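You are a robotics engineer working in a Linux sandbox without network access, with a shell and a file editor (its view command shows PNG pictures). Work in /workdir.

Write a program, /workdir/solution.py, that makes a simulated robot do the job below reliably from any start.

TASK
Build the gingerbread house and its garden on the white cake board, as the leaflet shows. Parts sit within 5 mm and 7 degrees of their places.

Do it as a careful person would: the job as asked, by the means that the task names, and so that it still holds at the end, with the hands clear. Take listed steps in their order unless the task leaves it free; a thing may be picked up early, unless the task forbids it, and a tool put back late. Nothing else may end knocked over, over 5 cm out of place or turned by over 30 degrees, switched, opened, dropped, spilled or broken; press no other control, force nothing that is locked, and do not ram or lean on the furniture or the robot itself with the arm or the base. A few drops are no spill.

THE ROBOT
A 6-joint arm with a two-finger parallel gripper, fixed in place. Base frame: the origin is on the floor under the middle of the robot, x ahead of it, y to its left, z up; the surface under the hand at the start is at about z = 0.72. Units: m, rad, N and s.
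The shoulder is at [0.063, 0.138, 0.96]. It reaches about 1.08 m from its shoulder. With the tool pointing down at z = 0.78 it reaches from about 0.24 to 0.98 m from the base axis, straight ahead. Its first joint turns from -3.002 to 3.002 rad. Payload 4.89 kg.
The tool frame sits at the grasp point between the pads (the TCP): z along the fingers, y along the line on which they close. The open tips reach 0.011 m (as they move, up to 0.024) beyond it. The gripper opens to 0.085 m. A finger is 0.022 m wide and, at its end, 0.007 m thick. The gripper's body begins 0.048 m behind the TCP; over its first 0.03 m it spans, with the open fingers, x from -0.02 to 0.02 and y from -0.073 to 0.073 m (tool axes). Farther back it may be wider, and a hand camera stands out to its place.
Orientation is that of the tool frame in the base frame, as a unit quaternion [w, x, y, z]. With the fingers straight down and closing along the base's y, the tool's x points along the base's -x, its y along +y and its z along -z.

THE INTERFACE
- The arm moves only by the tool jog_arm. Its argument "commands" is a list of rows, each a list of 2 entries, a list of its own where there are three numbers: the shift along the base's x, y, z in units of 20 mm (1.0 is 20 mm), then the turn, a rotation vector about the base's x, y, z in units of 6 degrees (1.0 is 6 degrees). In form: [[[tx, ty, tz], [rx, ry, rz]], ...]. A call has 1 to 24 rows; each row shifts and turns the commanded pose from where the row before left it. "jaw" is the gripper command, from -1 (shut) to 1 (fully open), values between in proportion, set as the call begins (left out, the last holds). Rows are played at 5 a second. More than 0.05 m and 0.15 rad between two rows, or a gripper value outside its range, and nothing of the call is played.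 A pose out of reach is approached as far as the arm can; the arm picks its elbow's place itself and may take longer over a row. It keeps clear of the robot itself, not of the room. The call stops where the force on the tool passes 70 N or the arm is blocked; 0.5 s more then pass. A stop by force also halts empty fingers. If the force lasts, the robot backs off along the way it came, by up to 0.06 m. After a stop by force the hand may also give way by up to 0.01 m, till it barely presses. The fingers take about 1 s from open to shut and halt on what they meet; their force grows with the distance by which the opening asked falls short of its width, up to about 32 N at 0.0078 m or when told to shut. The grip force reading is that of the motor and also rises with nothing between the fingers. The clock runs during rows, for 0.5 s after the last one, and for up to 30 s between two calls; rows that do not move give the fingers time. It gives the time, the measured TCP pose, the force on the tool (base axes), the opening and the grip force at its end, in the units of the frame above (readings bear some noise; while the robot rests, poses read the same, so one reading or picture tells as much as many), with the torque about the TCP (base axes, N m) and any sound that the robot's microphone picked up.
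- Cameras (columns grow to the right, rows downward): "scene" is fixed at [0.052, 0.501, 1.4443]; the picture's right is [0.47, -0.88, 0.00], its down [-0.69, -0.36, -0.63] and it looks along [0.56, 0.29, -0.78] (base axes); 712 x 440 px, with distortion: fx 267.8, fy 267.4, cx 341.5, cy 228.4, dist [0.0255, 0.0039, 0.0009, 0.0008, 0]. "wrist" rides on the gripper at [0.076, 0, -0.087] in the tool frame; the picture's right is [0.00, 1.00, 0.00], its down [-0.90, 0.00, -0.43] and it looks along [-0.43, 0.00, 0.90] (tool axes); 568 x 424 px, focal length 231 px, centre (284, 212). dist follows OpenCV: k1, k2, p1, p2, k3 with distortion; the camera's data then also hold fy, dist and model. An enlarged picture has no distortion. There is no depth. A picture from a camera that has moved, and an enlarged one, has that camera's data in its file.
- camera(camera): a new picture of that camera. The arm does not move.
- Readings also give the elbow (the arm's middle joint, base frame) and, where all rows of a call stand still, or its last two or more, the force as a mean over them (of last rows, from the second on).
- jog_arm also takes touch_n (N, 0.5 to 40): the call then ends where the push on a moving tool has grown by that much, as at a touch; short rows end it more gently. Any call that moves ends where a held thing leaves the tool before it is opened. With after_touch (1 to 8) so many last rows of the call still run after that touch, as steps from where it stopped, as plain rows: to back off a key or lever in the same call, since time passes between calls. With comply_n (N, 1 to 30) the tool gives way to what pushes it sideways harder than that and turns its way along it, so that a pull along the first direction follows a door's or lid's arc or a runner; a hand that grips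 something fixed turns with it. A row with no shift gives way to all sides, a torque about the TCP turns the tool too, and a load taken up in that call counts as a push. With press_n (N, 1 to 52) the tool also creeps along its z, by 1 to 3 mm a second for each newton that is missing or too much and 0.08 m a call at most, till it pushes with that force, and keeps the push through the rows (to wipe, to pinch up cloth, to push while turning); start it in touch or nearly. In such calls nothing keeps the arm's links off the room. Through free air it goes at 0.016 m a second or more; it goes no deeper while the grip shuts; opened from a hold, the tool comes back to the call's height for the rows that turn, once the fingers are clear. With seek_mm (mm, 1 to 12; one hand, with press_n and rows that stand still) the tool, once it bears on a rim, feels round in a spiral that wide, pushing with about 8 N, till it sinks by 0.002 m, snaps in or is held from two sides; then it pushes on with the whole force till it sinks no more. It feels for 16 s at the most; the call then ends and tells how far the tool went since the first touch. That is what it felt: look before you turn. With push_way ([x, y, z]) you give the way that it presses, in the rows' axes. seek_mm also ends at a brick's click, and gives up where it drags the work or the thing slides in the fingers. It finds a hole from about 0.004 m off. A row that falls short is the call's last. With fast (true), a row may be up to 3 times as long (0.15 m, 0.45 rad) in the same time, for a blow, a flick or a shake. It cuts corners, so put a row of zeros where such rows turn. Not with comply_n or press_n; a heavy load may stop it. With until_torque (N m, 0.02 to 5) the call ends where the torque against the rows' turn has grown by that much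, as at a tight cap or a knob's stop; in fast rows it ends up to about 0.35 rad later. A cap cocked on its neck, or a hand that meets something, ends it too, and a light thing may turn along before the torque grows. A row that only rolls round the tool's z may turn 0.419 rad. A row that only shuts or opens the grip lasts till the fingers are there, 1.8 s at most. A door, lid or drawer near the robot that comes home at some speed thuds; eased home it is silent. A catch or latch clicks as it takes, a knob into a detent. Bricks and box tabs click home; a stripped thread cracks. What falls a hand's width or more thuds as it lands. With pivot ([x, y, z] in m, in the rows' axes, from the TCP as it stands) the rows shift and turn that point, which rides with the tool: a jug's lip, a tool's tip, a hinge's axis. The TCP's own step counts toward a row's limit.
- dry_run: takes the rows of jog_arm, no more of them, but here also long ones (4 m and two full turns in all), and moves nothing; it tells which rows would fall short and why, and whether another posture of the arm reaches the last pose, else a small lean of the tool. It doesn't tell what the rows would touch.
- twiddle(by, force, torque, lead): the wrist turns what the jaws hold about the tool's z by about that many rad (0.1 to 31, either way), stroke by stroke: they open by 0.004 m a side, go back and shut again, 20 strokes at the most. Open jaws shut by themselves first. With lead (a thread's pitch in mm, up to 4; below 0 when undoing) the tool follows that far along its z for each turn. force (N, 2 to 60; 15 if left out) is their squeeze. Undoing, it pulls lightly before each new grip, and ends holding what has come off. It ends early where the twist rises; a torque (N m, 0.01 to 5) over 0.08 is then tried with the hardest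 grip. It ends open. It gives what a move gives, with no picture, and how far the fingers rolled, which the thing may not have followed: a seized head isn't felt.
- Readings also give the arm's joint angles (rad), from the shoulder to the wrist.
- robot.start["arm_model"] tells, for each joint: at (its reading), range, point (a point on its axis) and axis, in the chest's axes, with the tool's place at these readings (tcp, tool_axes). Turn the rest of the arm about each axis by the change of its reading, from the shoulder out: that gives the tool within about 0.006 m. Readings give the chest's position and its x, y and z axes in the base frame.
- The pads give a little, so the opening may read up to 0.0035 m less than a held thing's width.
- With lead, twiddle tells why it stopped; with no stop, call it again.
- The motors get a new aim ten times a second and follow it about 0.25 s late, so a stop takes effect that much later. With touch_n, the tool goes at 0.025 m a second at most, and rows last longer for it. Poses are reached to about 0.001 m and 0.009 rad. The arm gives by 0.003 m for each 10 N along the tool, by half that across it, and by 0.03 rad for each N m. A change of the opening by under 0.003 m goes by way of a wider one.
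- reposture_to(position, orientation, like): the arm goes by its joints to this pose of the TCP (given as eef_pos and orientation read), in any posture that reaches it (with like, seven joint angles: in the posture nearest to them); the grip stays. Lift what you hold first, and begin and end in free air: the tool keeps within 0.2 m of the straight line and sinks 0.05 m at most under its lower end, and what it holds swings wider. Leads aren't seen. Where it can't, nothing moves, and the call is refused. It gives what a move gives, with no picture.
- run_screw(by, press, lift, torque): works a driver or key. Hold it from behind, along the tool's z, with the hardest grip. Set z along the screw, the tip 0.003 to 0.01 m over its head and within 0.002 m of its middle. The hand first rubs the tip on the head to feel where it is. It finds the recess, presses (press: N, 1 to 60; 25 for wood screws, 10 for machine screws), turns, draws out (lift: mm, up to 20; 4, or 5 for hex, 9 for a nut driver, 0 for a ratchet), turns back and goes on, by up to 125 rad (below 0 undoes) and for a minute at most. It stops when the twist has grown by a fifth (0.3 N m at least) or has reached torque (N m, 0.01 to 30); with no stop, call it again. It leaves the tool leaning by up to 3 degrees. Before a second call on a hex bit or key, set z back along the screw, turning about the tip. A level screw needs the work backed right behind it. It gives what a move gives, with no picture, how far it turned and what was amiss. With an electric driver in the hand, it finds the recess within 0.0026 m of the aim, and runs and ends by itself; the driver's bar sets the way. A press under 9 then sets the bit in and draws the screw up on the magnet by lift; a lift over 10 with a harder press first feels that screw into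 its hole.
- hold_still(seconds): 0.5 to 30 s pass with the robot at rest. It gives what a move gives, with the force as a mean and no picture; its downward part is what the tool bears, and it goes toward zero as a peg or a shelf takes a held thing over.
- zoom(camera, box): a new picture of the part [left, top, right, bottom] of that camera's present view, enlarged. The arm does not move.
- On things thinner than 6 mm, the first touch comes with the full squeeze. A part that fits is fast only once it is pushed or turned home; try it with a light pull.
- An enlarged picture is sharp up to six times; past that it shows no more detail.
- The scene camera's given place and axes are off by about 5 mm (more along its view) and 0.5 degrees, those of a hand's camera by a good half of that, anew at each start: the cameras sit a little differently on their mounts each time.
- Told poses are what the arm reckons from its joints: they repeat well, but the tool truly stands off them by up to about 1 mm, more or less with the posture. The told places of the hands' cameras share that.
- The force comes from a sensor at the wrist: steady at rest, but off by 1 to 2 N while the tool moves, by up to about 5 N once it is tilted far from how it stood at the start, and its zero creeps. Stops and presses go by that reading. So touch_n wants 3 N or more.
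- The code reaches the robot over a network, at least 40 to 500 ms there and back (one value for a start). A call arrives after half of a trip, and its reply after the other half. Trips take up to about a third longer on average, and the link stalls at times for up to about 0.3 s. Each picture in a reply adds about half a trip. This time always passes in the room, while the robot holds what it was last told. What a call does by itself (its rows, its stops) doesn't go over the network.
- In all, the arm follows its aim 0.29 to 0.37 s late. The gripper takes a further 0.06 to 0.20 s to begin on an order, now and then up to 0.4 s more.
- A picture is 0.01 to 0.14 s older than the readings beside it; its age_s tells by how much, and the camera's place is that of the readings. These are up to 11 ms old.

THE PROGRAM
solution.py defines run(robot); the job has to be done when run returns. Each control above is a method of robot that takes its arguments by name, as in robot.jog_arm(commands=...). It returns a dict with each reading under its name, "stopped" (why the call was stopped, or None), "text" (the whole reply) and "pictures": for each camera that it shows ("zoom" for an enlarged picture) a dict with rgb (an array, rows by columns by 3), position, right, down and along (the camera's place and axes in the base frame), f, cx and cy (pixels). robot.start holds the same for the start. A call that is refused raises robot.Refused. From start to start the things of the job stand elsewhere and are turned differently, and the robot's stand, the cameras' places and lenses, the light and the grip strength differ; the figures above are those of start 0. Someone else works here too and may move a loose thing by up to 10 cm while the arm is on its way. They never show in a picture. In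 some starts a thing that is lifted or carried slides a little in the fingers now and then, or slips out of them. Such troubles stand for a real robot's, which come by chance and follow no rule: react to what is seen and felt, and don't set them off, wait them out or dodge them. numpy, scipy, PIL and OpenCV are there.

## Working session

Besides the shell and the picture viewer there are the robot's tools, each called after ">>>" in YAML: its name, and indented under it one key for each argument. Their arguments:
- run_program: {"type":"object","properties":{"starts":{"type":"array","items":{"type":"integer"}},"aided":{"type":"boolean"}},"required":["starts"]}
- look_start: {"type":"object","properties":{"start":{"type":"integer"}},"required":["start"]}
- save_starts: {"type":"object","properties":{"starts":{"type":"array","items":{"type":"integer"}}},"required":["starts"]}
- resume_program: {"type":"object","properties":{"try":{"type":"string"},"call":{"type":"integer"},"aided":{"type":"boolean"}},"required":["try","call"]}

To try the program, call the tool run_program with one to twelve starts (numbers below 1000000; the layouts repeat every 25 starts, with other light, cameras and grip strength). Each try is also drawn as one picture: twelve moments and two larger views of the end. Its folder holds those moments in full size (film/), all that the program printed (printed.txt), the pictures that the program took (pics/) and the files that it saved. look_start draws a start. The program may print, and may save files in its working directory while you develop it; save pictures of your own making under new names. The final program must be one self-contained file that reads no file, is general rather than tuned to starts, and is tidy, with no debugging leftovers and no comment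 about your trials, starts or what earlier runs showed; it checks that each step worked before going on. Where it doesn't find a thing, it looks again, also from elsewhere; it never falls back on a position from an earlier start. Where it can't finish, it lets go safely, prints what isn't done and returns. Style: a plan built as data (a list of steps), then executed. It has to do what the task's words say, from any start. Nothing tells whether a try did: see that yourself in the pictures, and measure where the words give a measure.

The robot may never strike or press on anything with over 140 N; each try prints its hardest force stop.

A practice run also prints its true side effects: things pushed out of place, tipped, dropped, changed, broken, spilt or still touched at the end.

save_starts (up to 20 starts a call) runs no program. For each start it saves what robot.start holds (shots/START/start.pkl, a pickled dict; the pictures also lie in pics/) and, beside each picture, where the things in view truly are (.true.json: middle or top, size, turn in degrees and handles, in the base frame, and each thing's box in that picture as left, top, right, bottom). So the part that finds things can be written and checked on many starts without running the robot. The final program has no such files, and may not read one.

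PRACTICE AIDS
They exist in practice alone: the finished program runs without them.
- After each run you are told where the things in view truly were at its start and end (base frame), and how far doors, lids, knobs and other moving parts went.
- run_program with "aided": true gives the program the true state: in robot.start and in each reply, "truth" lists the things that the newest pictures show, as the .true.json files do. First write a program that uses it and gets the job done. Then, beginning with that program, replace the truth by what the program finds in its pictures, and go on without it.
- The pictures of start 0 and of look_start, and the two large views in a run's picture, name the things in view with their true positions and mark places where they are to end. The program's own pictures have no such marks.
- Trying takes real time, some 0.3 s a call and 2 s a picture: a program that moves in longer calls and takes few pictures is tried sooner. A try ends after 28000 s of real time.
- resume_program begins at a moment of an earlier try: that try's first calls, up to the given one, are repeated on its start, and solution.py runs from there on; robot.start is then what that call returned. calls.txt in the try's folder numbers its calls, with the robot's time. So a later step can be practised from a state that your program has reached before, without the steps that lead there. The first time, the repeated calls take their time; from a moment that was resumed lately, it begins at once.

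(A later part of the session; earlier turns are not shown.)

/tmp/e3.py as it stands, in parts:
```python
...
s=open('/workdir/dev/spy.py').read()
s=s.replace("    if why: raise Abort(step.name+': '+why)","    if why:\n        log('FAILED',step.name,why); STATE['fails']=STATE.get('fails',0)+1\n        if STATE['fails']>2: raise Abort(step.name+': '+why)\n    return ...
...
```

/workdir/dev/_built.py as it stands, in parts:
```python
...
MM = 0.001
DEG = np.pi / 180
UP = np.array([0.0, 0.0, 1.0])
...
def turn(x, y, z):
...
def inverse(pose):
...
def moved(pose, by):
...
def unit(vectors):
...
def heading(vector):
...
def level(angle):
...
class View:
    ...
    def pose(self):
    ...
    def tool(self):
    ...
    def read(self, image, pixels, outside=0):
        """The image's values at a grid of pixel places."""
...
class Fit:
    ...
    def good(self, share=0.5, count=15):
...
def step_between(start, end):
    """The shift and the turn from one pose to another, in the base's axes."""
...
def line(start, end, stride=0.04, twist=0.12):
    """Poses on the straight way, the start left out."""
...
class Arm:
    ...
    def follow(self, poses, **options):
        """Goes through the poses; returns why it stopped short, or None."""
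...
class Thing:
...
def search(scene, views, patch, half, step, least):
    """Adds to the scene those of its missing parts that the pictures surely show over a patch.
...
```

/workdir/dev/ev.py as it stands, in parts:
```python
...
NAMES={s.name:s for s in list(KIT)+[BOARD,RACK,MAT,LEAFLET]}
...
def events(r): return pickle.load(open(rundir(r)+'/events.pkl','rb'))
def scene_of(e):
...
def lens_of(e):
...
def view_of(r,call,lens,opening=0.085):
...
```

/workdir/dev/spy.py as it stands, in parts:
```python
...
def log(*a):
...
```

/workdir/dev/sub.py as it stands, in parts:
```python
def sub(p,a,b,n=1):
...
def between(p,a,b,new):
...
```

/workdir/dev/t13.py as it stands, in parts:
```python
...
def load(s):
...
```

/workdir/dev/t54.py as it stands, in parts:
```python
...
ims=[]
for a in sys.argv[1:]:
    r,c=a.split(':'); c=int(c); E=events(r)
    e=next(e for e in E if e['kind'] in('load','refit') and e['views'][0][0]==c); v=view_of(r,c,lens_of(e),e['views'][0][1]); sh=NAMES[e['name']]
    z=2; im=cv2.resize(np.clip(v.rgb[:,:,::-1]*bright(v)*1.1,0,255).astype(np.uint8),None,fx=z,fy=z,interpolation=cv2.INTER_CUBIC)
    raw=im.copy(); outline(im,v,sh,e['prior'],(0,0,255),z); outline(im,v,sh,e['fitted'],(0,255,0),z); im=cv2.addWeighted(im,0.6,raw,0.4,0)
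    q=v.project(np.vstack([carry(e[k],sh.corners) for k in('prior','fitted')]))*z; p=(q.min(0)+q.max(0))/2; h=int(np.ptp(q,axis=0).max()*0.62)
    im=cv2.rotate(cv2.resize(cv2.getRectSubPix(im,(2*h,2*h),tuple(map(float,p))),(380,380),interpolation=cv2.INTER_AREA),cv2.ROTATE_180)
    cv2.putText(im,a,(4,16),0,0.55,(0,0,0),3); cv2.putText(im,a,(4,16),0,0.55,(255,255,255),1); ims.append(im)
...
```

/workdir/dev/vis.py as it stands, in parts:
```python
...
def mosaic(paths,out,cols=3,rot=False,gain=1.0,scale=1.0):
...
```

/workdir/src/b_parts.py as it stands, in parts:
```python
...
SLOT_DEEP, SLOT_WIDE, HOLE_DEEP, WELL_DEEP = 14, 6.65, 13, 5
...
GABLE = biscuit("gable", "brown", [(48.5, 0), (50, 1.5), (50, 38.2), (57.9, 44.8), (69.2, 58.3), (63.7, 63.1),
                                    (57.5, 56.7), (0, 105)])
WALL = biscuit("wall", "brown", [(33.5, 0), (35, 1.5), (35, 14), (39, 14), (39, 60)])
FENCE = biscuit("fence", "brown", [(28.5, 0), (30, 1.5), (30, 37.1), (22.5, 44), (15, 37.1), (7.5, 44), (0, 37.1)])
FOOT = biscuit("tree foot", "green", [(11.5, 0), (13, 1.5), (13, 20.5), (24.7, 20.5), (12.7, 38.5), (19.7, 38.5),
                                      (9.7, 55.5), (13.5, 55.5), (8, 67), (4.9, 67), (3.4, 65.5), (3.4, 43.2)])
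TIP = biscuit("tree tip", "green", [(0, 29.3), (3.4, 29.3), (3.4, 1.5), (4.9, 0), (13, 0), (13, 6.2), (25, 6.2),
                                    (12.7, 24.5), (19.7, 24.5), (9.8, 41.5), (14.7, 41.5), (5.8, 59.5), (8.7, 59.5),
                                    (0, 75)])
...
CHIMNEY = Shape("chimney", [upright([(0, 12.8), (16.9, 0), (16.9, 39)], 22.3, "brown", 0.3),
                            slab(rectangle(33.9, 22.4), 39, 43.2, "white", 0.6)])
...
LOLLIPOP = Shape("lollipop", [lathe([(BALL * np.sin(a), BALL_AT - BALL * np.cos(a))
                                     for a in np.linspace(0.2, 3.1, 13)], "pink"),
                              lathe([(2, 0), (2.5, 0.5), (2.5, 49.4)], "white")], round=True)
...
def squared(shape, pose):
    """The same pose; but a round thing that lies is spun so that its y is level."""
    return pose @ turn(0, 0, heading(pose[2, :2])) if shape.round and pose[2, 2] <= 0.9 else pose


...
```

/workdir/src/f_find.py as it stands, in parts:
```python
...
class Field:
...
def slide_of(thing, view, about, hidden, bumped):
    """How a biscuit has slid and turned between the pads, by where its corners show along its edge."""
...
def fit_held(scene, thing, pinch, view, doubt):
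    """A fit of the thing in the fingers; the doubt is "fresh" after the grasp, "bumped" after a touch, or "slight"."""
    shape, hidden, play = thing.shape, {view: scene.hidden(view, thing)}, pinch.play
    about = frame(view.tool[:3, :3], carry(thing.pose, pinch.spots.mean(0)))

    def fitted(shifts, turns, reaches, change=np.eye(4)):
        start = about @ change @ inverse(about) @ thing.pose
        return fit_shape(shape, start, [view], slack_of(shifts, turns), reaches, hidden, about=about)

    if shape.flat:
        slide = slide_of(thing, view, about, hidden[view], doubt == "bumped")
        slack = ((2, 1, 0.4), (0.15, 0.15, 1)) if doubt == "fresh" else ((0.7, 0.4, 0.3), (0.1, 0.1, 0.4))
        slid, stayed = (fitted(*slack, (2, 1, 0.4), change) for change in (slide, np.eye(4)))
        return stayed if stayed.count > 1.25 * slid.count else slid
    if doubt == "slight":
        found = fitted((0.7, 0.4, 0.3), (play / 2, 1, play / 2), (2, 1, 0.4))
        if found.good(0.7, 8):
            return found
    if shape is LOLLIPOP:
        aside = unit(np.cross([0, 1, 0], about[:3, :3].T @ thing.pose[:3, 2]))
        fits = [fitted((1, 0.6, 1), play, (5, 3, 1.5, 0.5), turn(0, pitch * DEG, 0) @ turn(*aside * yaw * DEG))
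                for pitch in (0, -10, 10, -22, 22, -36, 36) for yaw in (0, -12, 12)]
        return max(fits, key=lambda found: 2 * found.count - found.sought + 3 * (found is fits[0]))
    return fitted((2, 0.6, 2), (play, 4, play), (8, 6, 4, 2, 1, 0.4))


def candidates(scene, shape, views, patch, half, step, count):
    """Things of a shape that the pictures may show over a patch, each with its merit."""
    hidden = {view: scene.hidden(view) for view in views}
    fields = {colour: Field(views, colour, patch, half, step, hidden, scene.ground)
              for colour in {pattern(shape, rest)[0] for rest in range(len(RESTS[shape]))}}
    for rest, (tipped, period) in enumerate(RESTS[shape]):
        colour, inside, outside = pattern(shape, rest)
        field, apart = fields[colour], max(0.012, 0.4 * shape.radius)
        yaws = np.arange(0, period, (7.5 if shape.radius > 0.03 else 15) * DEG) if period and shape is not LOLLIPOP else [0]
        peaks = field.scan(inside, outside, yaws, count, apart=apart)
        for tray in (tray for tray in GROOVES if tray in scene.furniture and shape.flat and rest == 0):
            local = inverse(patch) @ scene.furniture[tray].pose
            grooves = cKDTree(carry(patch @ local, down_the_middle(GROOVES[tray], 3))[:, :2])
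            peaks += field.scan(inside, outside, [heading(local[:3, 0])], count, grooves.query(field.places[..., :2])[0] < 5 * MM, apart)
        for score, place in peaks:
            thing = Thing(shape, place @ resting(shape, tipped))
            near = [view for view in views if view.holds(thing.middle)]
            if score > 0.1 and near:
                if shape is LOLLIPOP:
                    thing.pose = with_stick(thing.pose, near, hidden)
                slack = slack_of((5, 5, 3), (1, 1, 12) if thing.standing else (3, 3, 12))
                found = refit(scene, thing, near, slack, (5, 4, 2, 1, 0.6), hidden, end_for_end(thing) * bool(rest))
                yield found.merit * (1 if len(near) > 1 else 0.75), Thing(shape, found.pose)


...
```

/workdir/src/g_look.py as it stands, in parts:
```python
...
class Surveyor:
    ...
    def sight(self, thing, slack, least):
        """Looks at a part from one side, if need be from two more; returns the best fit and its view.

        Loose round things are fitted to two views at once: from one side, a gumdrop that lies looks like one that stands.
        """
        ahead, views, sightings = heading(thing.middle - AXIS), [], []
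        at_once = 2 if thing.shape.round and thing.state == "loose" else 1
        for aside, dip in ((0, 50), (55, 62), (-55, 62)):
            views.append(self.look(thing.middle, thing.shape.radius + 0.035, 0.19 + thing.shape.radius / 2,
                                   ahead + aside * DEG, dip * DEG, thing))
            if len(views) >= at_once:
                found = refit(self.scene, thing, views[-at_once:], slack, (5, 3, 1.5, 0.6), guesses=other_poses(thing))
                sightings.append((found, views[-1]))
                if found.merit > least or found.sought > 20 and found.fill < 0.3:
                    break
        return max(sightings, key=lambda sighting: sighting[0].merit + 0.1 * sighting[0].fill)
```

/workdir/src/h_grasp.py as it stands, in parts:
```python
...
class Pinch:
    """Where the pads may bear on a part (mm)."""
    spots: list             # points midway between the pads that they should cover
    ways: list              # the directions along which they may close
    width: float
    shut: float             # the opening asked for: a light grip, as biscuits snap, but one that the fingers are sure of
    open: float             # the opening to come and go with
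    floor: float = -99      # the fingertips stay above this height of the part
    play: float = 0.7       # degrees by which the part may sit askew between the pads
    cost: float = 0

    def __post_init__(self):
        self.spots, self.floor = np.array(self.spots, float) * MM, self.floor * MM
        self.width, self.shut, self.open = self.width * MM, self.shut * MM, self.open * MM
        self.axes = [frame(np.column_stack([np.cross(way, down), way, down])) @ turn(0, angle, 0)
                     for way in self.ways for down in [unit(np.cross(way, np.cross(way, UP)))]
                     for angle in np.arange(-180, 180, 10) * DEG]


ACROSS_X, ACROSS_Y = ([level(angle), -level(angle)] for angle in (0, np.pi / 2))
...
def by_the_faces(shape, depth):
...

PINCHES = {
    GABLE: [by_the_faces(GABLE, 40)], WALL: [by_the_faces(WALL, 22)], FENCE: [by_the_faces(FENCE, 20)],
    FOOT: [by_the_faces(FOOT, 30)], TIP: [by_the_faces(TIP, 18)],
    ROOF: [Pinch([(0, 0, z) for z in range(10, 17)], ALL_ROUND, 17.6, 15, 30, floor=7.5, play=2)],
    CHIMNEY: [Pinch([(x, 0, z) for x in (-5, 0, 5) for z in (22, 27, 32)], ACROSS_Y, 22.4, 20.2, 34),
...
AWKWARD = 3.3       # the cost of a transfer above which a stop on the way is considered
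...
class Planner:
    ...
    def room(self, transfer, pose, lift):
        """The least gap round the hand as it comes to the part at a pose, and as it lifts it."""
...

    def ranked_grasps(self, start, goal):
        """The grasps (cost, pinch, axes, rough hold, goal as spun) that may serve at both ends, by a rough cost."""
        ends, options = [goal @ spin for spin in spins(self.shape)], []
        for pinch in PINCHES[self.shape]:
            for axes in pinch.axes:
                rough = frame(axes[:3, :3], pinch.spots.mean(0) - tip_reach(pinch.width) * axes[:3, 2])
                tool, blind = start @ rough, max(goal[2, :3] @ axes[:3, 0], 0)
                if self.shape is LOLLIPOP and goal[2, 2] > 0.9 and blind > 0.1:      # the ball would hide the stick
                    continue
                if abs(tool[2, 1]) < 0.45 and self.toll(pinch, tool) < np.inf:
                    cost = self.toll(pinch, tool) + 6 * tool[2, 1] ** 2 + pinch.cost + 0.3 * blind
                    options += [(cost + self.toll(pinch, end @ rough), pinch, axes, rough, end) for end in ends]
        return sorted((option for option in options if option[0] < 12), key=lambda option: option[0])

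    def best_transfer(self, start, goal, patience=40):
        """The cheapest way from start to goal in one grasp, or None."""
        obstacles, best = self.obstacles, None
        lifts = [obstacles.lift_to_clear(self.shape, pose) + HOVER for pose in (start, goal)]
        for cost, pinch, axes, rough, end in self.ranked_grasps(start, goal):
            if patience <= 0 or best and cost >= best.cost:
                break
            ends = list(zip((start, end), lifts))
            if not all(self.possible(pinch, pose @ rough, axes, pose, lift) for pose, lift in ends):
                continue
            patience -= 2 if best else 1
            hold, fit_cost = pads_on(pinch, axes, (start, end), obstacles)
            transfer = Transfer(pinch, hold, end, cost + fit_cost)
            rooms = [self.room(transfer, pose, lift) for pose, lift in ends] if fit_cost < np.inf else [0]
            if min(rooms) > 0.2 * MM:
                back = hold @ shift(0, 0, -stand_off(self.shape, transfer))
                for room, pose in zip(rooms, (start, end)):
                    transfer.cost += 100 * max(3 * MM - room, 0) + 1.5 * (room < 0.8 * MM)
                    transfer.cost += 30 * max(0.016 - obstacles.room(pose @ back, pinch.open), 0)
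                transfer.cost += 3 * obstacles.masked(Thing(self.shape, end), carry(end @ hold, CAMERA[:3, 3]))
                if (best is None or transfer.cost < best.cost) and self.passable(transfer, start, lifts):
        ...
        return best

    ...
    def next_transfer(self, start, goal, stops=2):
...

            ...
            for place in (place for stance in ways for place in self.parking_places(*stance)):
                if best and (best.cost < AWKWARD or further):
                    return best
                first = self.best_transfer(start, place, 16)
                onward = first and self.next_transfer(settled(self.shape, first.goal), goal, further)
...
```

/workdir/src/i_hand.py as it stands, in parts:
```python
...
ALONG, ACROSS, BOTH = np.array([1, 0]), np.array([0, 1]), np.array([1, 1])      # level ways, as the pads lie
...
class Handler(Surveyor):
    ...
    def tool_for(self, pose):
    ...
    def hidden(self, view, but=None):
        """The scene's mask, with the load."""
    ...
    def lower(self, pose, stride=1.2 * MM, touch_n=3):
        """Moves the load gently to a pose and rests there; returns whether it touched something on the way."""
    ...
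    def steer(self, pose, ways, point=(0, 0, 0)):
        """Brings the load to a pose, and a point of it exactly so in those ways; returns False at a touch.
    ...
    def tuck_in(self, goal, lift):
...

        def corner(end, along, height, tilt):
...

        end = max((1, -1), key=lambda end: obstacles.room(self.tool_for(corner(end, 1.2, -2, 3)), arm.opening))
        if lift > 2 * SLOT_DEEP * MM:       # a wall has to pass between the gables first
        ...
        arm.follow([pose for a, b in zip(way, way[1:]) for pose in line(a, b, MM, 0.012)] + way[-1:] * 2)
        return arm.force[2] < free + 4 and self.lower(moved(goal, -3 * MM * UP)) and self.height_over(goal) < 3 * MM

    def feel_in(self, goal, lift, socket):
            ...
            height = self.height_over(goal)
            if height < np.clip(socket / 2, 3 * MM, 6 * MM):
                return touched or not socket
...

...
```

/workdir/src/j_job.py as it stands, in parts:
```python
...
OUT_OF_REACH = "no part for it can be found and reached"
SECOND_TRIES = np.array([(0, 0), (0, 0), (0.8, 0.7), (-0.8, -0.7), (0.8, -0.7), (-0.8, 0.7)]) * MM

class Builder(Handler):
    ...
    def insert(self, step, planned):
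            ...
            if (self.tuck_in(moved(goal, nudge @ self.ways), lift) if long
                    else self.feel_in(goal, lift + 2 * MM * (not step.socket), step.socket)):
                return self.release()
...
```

```bash
cd /workdir/dev; cat > t55.py <<'E'
import glob,re,sys
for d in sorted(sum([glob.glob('/workdir/runs/%s*'%a) for a in sys.argv[2:]],[])):
    txt=open(d+'/log.txt').read()
    for blk in txt.split('\nSTEP ')[1:]:
        name=re.match(r'(.*) c\d+',blk).group(1)
        if not re.search(sys.argv[1],name): continue
        out=[]
        for l in blk.split('\n'):
            m=re.search(r'board c(\d+) share (\S+) n (\d+) \[(.*?)\]',l)
            if m: b='c%s n%s'%(m.group(1),m.group(3))
            m=re.search(r'steer c\d+ n (\d+) miss \[(.*?)\] yaw (\S+) F \[(.*?)\]',l)
            if m: out.append('%s S(%s y%s F%s)'%(b,m.group(2).replace(',',''),m.group(3),m.group(4).split(', ')[2]))
            m=re.search(r'lower c\d+ (\S+) at \[(.*?)\] F \[(.*?)\]',l)
            if m: out.append('%s(%s F%s)'%(m.group(1)[0],m.group(2).replace(',',''),m.group(3).split(', ')[2]))
            m=re.search(r'TUCK (\S+) h (\S+) F \[(.*?)\]',l)
            if m: print(d[-3:],name[0],*out,'=>',m.group(1)[0],m.group(2),'F'+m.group(3).split(', ')[2]); out=[]
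E
python3 t55.py fence 031
```

```text
628 l c586 n150 S(-0.22 0.01 -0.07 y-0.00 F0.3) f(1.2 0.4 13.1 F1.2) T(-0.1 0.6 2.7 F1.3) => T 2.7 F1.3
628 r c614 n150 S(0.14 -0.27 0.1 y-0.18 F0.2) f(-0.6 0.1 13.9 F2.5) => F 13.9 F2.5
628 r c622 n153 S(0.27 -0.02 -0.43 y-0.17 F-0.4) f(-0.6 0.3 13.5 F0.3) T(-0.1 0.4 0.7 F0.5) => T 0.7 F0.5
630 l c597 n155 S(0.26 0.07 -0.48 y0.15 F0.6) T(1.4 0.3 14.2 F0.8) => F 14.2 F0.8
630 l c604 n157 S(-0.16 -0.19 0.62 y0.25 F0.6) f(0.8 -0.4 13.7 F0.6) T(0.0 -0.4 0.7 F0.5) => T 0.7 F0.5
630 r c631 n165 S(0.04 -0.18 0.02 y0.04 F0.6) f(-1.0 -0.3 14.4 F2.2) T(-0.3 0.2 0.8 F0.6) => T 0.8 F0.6
631 l c550 n150 S(0.24 0.02 0.48 y0.01 F-0.3) T(1.3 -0.4 14.5 F1.3) => F 14.5 F1.3
631 l c560 n148 S(0.77 0.73 0.01 y0.19 F-0.0) f(1.9 0.6 13.3 F-0.0) T(0.3 0.4 0.3 F0.1) => T 0.3 F0.1
631 r c589 n151 S(0.15 0.12 -0.66 y-0.07 F-0.1) f(-0.8 0.1 13.8 F0.6) T(0.3 0.4 0.3 F0.8) => T 0.3 F0.8
633 l c641 n91 S(0.02 0.03 -0.37 y0.23 F0.6) T(-1.0 0.2 14.3 F0.9) => F 14.3 F0.9
633 l c648 n98 S(-0.2 -0.08 0.58 y0.23 F0.5) T(-1.5 0.3 14.4 F2.9) => F 14.4 F2.9
633 l c657 n115 S(0.11 -0.23 0.54 y0.24 F0.6) f(-1.0 -0.0 13.1 F1.0) T(-0.6 -0.2 0.7 F1.6) => T 0.7 F1.6
633 r c683 n177 S(-0.33 0.67 -0.1 y-0.04 F0.4) T(-1.4 0.5 14.1 F3.4) => F 14.1 F3.4
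633 r c693 n178 S(0.18 0.01 0.25 y-0.04 F0.6) T(-2.0 0.3 13.8 F1.8) => F 13.8 F1.8
633 r c699 n176 S(-0.21 0.3 0.48 y-0.02 F0.6) T(-1.4 0.0 14.7 F0.9) => F 14.7 F0.9
633 r c705 n176 S(-0.18 -0.25 0.56 y-0.04 F-0.0) f(-1.3 0.2 14.2 F1.9) => F 14.2 F1.9
633 r c711 n177 S(0.13 0.19 0.38 y-0.05 F0.8) f(-1.0 -0.0 14.1 F1.7) T(-0.8 -0.1 11.4 F0.7) => F 11.4 F0.7
633 r c719 n176 S(0.08 -0.04 -0.04 y-0.15 F0.8) f(-1.2 -0.3 13.5 F1.5) => F 12.7 F7.1
633 r c756 n174 S(0.27 -0.15 0.22 y-0.12 F0.1) f(-0.8 -0.1 13.5 F1.1) => F 12.1 F6.1
633 r c766 n170 S(-0.73 -0.05 0.73 y-0.24 F1.0) f(-1.9 -0.3 13.6 F0.7) T(-0.5 -0.3 0.1 F1.6) => T 0.1 F1.6
634 l c541 n79 S(0.3 0.38 -0.27 y0.03 F-0.2) f(-1.4 -0.1 13.5 F0.1) T(0.0 -0.2 0.3 F0.5) => T 0.3 F0.5
634 r c569 n145 S(-0.22 -0.11 -0.46 y0.29 F0.0) f(-1.1 -0.1 13.1 F-0.3) => F 11.6 F4.2
634 r c578 n149 S(-0.16 0.05 0.26 y-0.07 F-0.4) f(-1.4 -0.0 13.9 F-0.1) T(-0.8 -0.4 7.0 F0.0) => F 7.0 F0.0
634 r c588 n146 S(-0.16 -0.15 0.35 y-0.19 F-0.4) f(-1.1 -0.1 14.1 F1.0) => F 12.1 F3.7
634 r c596 n149 S(0.25 0.15 -0.3 y-0.16 F-0.3) f(-1.0 -0.0 13.8 F2.2) => F 13.8 F2.2
634 r c603 n146 S(-0.12 -0.18 -0.37 y-0.08 F0.2) f(-1.4 -0.5 14.0 F1.8) => F 12.5 F6.1
634 r c610 n145 S(0.16 0.03 -0.19 y-0.21 F0.2) f(-0.9 0.0 14.3 F0.6) T(-0.2 -0.6 -0.2 F0.8) => T -0.2 F0.8
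635 l c558 n155 S(-0.05 -0.13 0.2 y0.14 F1.5) f(1.2 -0.1 14.5 F1.8) T(-0.6 -0.4 0.7 F1.4) => T 0.7 F1.4
635 r c585 n163 S(-0.26 0.33 -0.14 y-0.11 F1.3) T(-1.2 -0.1 14.3 F1.5) => F 14.3 F1.5
635 r c595 n166 S(0.14 0.19 -0.14 y-0.09 F1.2) f(-0.9 -0.1 13.7 F1.5) T(-0.1 0.1 0.7 F2.1) => T 0.7 F2.1
636 l c619 n156 S(-0.07 0.08 0.42 y0.02 F0.9) T(1.0 -0.0 14.2 F1.7) => F 14.2 F1.7
636 l c625 n155 S(-0.1 0.14 0.14 y0.02 F1.0) f(1.0 0.1 14.3 F2.2) T(-0.5 -0.8 0.4 F1.4) => T 0.4 F1.4
636 r c650 n158 S(0.61 0.27 -0.47 y-0.05 F0.9) T(-0.6 -0.2 14.4 F3.2) => F 14.4 F3.2
636 r c660 n155 S(0.09 0.11 0.05 y-0.05 F1.0) f(-1.2 0.0 14.5 F3.4) => F 14.5 F3.4
636 r c669 n156 S(-0.23 0.12 -0.07 y-0.04 F0.9) T(-1.5 0.1 15.0 F1.2) => F 15.0 F1.2
636 r c676 n156 S(-0.21 -0.29 0.43 y-0.05 F0.7) f(-1.7 -0.3 13.8 F0.9) T(-0.2 0.4 0.5 F1.5) => T 0.5 F1.5
644 l c565 n70 S(0.17 -0.28 0.41 y-0.21 F1.2) f(-2.1 -0.2 13.5 F1.4) T(0.1 0.4 0.4 F1.2) => T 0.4 F1.2
644 r c591 n68 S(-0.03 -0.11 0.36 y-0.15 F0.9) T(-1.3 -0.1 13.7 F1.5) => F 13.7 F1.5
644 r c600 n105 S(0.25 -0.07 0.13 y-0.04 F0.8) f(-1.1 0.2 13.2 F1.2) T(-0.8 0.2 4.0 F0.7) => F 4.0 F0.7
644 r c612 n84 S(0.25 0.0 0.06 y-0.10 F0.7) f(-1.2 -0.1 14.0 F2.6) => F 14.0 F2.6
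644 r c620 n52 S(0.29 0.22 0.66 y-0.17 F0.8) f(-1.0 0.2 14.1 F0.8) T(-0.3 0.1 0.8 F1.7) => T 0.8 F1.7
647 l c501 n80 S(-0.17 -0.13 -0.53 y0.04 F-0.0) f(-1.1 0.2 13.1 F0.2) T(-0.3 0.4 0.2 F0.5) => T 0.2 F0.5
647 r c526 n145 S(0.22 -0.13 0.31 y-0.00 F-0.2) f(-1.3 0.1 13.8 F0.2) T(-0.6 0.3 0.3 F0.8) => T 0.3 F0.8
```

```bash
cd /workdir/dev; ls ../runs/031_start633/film; python3 -c "
import cv2,glob
f=sorted(glob.glob('/workdir/runs/031_start633/film/*'))
ims=[cv2.imread(x) for x in f[-2:]]; print([i.shape for i in ims])
import vis; vis.mosaic(ims,'/workdir/pics/m.png',2,scale=0.8)"
```

```text
00_0s.png
01_39s.png
02_105s.png
03_161s.png
04_230s.png
05_371s.png
06_514s.png
07_786s.png
08_923s.png
09_1082s.png
10_1337s.png
11_1523s.png
[(400, 640, 3), (400, 640, 3)]
```

View /workdir/pics/m.png

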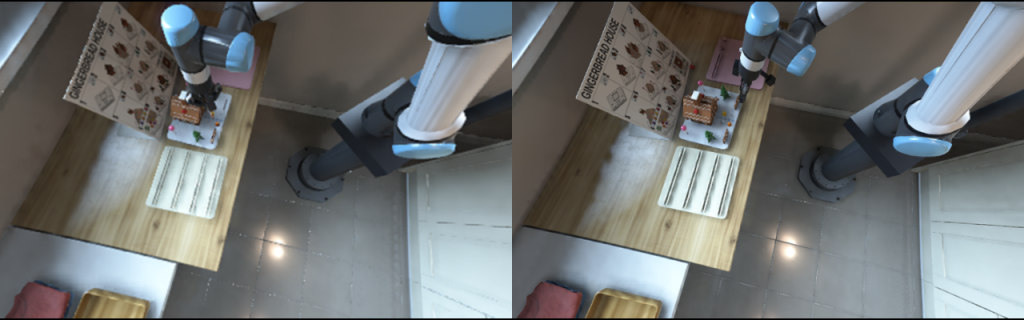

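```bash
cd /workdir/dev; python3 - <<'E'
from sub import *
# in-hand fits
between('f_find.py','    if shape.flat:\n        slide = slide_of','def candidates','''    if shape.flat and not pinch.edgewise:
        slide = slide_of(thing, view, about, hidden[view], doubt == "bumped")
        slack = ((2, 1, 0.4), (0.15, 0.15, 1)) if doubt == "fresh" else ((0.7, 0.4, 0.3), (0.1, 0.1, 0.4))
        slid, stayed = (fitted(*slack, (2, 1, 0.4), change) for change in (slide, np.eye(4)))
        return stayed if stayed.count > 1.25 * slid.count else slid
    if doubt == "slight":
        found = fitted((0.7, 0.4, 0.3), (play / 2, 1, play / 2), (2, 1, 0.4))
        if found.good(0.7, 8):
            return found
    if shape is LOLLIPOP:
        aside = unit(np.cross([0, 1, 0], about[:3, :3].T @ thing.pose[:3, 2]))
        fits = [fitted((1, 0.6, 1), play, (4, 2, 1, 0.5), turn(0, pitch * DEG, 0) @ turn(*aside * yaw * DEG))
                for pitch in (0, -9, 9, -18, 18, -30, 30) for yaw in (0, -4, 4, -8, 8, -13, 13)]
    else:
        fits = [fitted((2, 0.6, 2), (play, 4, play), reaches) for reaches in ((2, 1, 0.4), (4, 2, 1, 0.4), (8, 6, 4, 2, 1, 0.4))]
    return max(fits, key=lambda found: 2 * found.count - found.sought + 3 * (found is fits[0]))


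''')
# fence tuck
between('i_hand.py','        end = max((1, -1)','        return arm.force[2] < free + 4','''        tilt, depth = (5, 2.8) if self.load.shape is FENCE else (3, 2)
        end = max((1, -1), key=lambda end: obstacles.room(self.tool_for(corner(end, 1.2, -depth, tilt)), arm.opening))
        if lift > 2 * SLOT_DEEP * MM:       # a wall has to pass between the gables first
            if not self.steer(moved(goal, (lift + MM) * UP), BOTH) or self.lower(corner(end, 0, 4, 0), 1.7 * MM):
                return False
        if not self.steer(corner(end, -1.2, 2, tilt), BOTH, (end * half, 0, 0)):
            return False
        arm.follow([arm.aim] * 4)
        free = arm.force[2]
        if self.lower(corner(end, -1.2, -depth, tilt), 0.8 * MM) or arm.force[2] > free + 1.8:
            return False
        way = [arm.aim] + [self.tool_for(corner(end, *stage))
                           for stage in ((0.9, -depth, tilt), (0.9, -depth, 0), (0.9, -4, 0), (0, -4, 0))]
        arm.follow([pose for a, b in zip(way, way[1:]) for pose in line(a, b, MM, 0.012)] + way[-1:] * 2)
''')
sub('j_job.py','SECOND_TRIES = np.array([(0, 0), (0, 0), (0.8, 0.7), (-0.8, -0.7), (0.8, -0.7), (-0.8, 0.7)]) * MM',
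 'SECOND_TRIES = np.array([(0, 0), (0, 0), (0.5, 0.45), (-0.5, -0.45), (0, 0), (0.8, -0.8), (-0.8, 0.8), (0, 0.4), (0, -0.4)]) * MM')
sub('j_job.py','lift + 2 * MM * (not step.socket)','lift + 4 * MM * (not step.socket)')
sub('i_hand.py','if height < np.clip(socket / 2, 3 * MM, 6 * MM):','if height < np.clip(socket / 2, (4.5 if shape is CHIMNEY else 3) * MM, 6 * MM):')
# edge pinches
sub('h_grasp.py','''    cost: float = 0

''','''    cost: float = 0
    edgewise: bool = False  # on a biscuit's edges: only to stand up one that lies

''')
sub('h_grasp.py','''PINCHES = {
    GABLE: [by_the_faces(GABLE, 40)], WALL: [by_the_faces(WALL, 22)], FENCE: [by_the_faces(FENCE, 20)],
    FOOT: [by_the_faces(FOOT, 30)], TIP: [by_the_faces(TIP, 18)],
''','''def by_the_edges(width, height):
    return Pinch([(0, y, height) for y in (0.5, 2)], ACROSS_X, width, width - 1.6, min(width + 11, 85), play=2, edgewise=True)


PINCHES = {
    GABLE: [by_the_faces(GABLE, 40)],
    WALL: [by_the_faces(WALL, 22), by_the_edges(78, 38)],
    FENCE: [by_the_faces(FENCE, 20), by_the_edges(60, 26)],
    FOOT: [by_the_faces(FOOT, 30), by_the_edges(39.4, 38.5), by_the_edges(49.4, 20.5)],
    TIP: [by_the_faces(TIP, 18), by_the_edges(39.4, 24.5), by_the_edges(29.4, 41.5)],
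''')
sub('h_grasp.py','''    def ranked_grasps(self, start, goal):''','''    def ranked_grasps(self, start, goal, final):''')
sub('h_grasp.py','''        for pinch in PINCHES[self.shape]:
            for axes''','''        for pinch in (pinch for pinch in PINCHES[self.shape] if not (pinch.edgewise and (final or start[2, 2] > 0.9))):
            for axes''')
sub('h_grasp.py',"if abs(tool[2, 1]) < 0.45 and","if abs(tool[2, 1]) < (0.72 if self.shape.flat else 0.45) and")
sub('h_grasp.py','''    def best_transfer(self, start, goal, patience=40):
        """The cheapest way from start to goal in one grasp, or None."""
        obstacles, best = self.obstacles, None
''','''    def best_transfer(self, start, goal, final=True):
        """The cheapest way in one grasp from start to a goal, which is the part's place or a stop; or None."""
        obstacles, best, patience = self.obstacles, None, 40 if final else 16
''')
sub('h_grasp.py',"self.ranked_grasps(start, goal):","self.ranked_grasps(start, goal, final):")
sub('h_grasp.py',"self.best_transfer(start, place, 16)","self.best_transfer(start, place, final=False)")
sub('h_grasp.py',"(best.cost < AWKWARD or further):","(best.cost < AWKWARD or further or self.shape.flat):")
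sub('b_parts.py','''    """The same pose; but a round thing that lies is spun so that its y is level."""
    return pose @ turn(0, 0, heading(pose[2, :2])) if shape.round and pose[2, 2] <= 0.9 else pose
''','''    """The same pose; but a round thing that lies is spun to have its y level, a biscuit to have it upward."""
    if pose[2, 2] > 0.9 or not (shape.round or shape.flat):
        return pose
    return pose @ turn(0, 0, heading(pose[2, :2]) if shape.round else np.pi * (pose[2, 1] < 0))
''')
sub('g_look.py','''        Loose round things are fitted to two views at once: from one side, a gumdrop that lies looks like one that stands.
''','''        Round or fallen things are fitted to two views at once, as one leaves in doubt how they lie.
''')
sub('g_look.py','at_once = 2 if thing.shape.round and thing.state == "loose" else 1','at_once = 2 if thing.state == "loose" and (thing.shape.round or not thing.upright) else 1')
E
cat > t56.py <<'E'
"""in-hand fits again for non-flat loads: the first picture of each carry"""
from ev import *
for g in sys.argv[1:]:
  for d in sorted(glob.glob(f'/workdir/runs/{g}*')):
    out=[]; first=True; T=0
    for e in events(d):
        if e['kind']=='attempt': first=True
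        if e['kind']!='load' or NAMES[e['name']].flat or not first: continue
        first=False; sh=NAMES[e['name']]; c,op=e['views'][0]; v=view_of(d,c,lens_of(e),op); sc=scene_of(e)
        t0=time.time(); f=fit_held(sc,Thing(sh,e['prior']),PINCHES[sh][e['load'][1]],v,'fresh'); T=max(T,time.time()-t0)
        dd=np.linalg.norm(f.pose[:3,3]-e['fitted'][:3,3]); mv=np.linalg.norm(f.pose[:3,3]-e['prior'][:3,3])
        if dd>1*MM or f.share<0.75: out.append('%d%s d%.1f mv%.1f %d/%d'%(c,e['name'][:3],dd*1e3,mv*1e3,f.count,f.sought))
    print(d[-3:],'t%.1f'%T,' | '.join(out),flush=True)
E
(python3 t56.py 028 > /tmp/a.txt &); python3 t56.py 031; sleep 5; cat /tmp/a.txt
```

```text
628 t0.6 241lol d51.8 mv17.5 66/74
630 t0.8 255lol d55.8 mv21.2 73/79
631 t0.6 205roo d0.0 mv0.3 108/147
632 t0.6 246lol d14.6 mv9.3 64/71 | 295lol d3.3 mv1.4 56/76
633 t0.6 253chi d1.1 mv0.7 52/76 | 302chi d0.0 mv2.9 31/52
634 t0.6 
635 t0.6 406red d0.1 mv0.8 16/25 | 432yel d0.0 mv0.3 17/24 | 481pur d0.1 mv0.3 15/28 | 499pur d1.2 mv1.2 8/28 | 528pur d0.0 mv0.2 13/18
636 t0.6 221chi d4.8 mv0.2 37/37 | 248chi d4.6 mv0.5 38/38 | 296lol d9.9 mv1.9 79/94
644 t0.6 
647 t0.6 
600 t0.6 223lol d1.8 mv1.0 61/77 | 262lol d0.0 mv1.1 55/78
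603 t0.6 
608 t0.6 279chi d0.5 mv1.7 57/77 | 351chi d0.0 mv1.6 50/79 | 387chi d0.0 mv1.5 53/79 | 405chi d0.1 mv1.2 53/80 | 423chi d0.6 mv1.5 53/80 | 441chi d0.0 mv1.2 54/79 | 459chi d0.1 mv1.8 57/79 | 667red d0.1 mv0.6 16/22
609 t0.6 237lol d8.5 mv3.8 68/77 | 263lol d44.7 mv7.9 63/103
614 t0.8 241lol d45.6 mv8.9 60/70 | 280lol d6.2 mv28.5 145/146
617 t0.6 248lol d5.7 mv0.7 100/104
619 t0.8 234lol d14.1 mv21.0 120/123
622 t0.6 243lol d39.0 mv8.4 70/78 | 485red d0.0 mv0.5 15/24 | 512yel d0.0 mv1.0 17/23 | 537ora d0.5 mv0.5 12/18 | 562pur d0.0 mv0.7 12/17
```

```bash
cd /workdir/dev; python3 - <<'E'
s=open('t54.py').read()
s=s.replace("for a in sys.argv[1:]:","NEW='-n' in sys.argv\nfor a in [a for a in sys.argv[1:] if a!='-n']:")
s=s.replace("    z=2; im=","    if NEW: e=dict(e,fitted=fit_held(scene_of(e),Thing(sh,e['prior']),PINCHES[sh][e['load'][1]],v,'fresh').pose); print(a,(step_between(inverse(v.tool)@e['prior'],inverse(v.tool)@e['fitted'])[3:]/DEG).round(1))\n    z=2; im=")
s=s.replace("(380,380)","(330,330)")
open('t54.py','w').write(s)
E
python3 t54.py -n 632:246 609:237 609:263 614:241 622:243 619:234 636:296 628:241
```

```text
632:246 [-0.6 -8.8  0.4]
609:237 [ 2.5 -1.2 -2.1]
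609:263 [-0.   7.5 -0. ]
614:241 [-2.9  7.3  3. ]
622:243 [-5.1 -2.4  4.4]
619:234 [  1.6 -18.3   7.4]
636:296 [-0.1 -0.3 -1.6]
628:241 [ 4.5 15.1 -5.5]
```

View /workdir/pics/m.png

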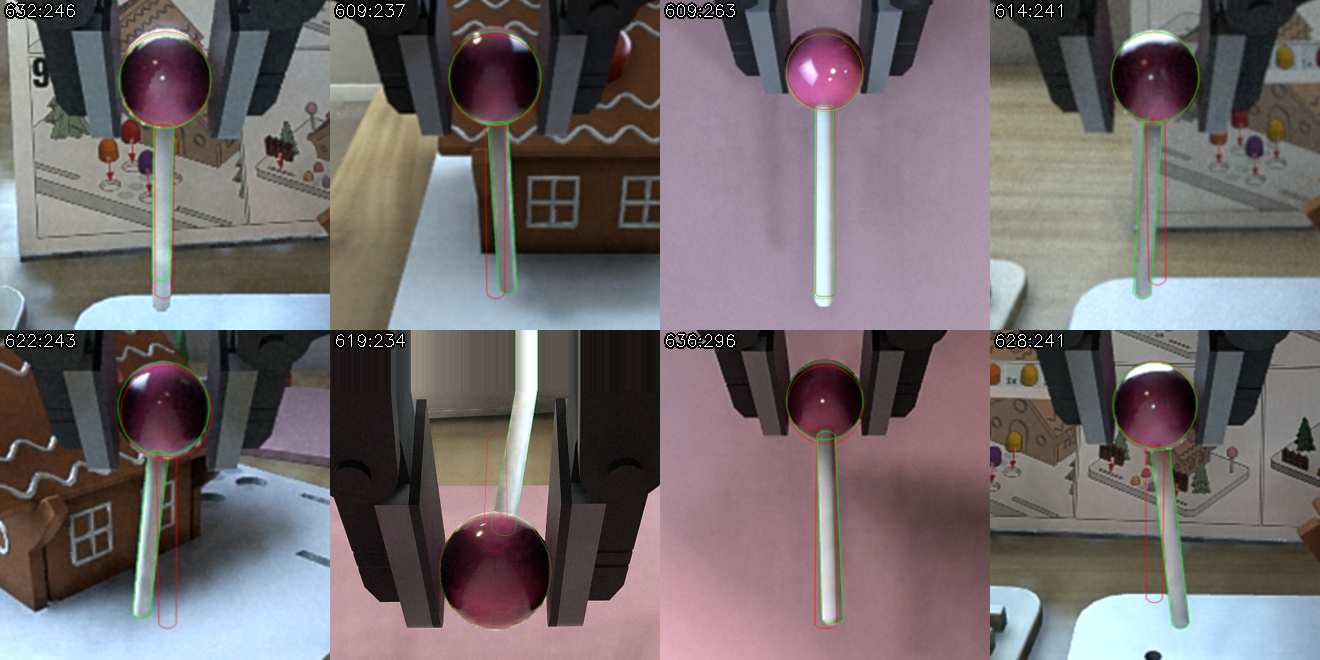

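```bash
cd /workdir; ls; wc -l src/*.py dev/src/*.py 2>/dev/null; ls dev
```

```text
dev
old
pics
runs
shots
show_truth.py
solution.py
src
start0
   210 src/a_geometry.py
   113 src/b_parts.py
    69 src/b_plan.py
    81 src/b_robot.py
   335 src/c_vision.py
   108 src/d_arm.py
   202 src/e_scene.py
   397 src/f_find.py
   174 src/g_look.py
   231 src/h_grasp.py
   235 src/i_hand.py
   168 src/j_job.py
  2323 total
_built.py
base.py
colours.py
dims.py
ev.py
exp1.py
exp10.py
exp11.py
exp12.py
exp13.py
exp14.py
exp2.py
exp3.py
exp4.py
exp5.py
exp6.py
exp7.py
exp8.py
exp9.py
exp_common.py
exp_outline.py
fake.py
garden.py
lib.py
meas_board.py
meas_board2.py
mk.sh
only.py
pr.py
scene34.pkl
scene37.pkl
scene39.pkl
scene42.pkl
scene43.pkl
scene44.pkl
scene45.pkl
scene47.pkl
spy.py
st.py
sub.py
t1.py
t10.py
t11.py
t12.py
t13.py
t14.py
t15.py
t16.py
t17.py
t18.py
t19.py
t2.py
t20.py
t21.py
t22.py
t23.py
t24.py
t25.py
t26.py
t27.py
t28.py
t29.py
t3.py
t30.py
t31.py
t32.py
t33.py
t34.py
t35.py
t36.py
t37.py
t38.py
t39.py
t4.py
t40.py
t41.py
t42.py
t43.py
t44.py
t45.py
t46.py
t47.py
t48.py
t49.py
t5.py
t50.py
t51.py
t52.py
t53.py
t54.py
t55.py
t56.py
t6.py
t7.py
t8.py
t9.py
vis.py
vs.py
```

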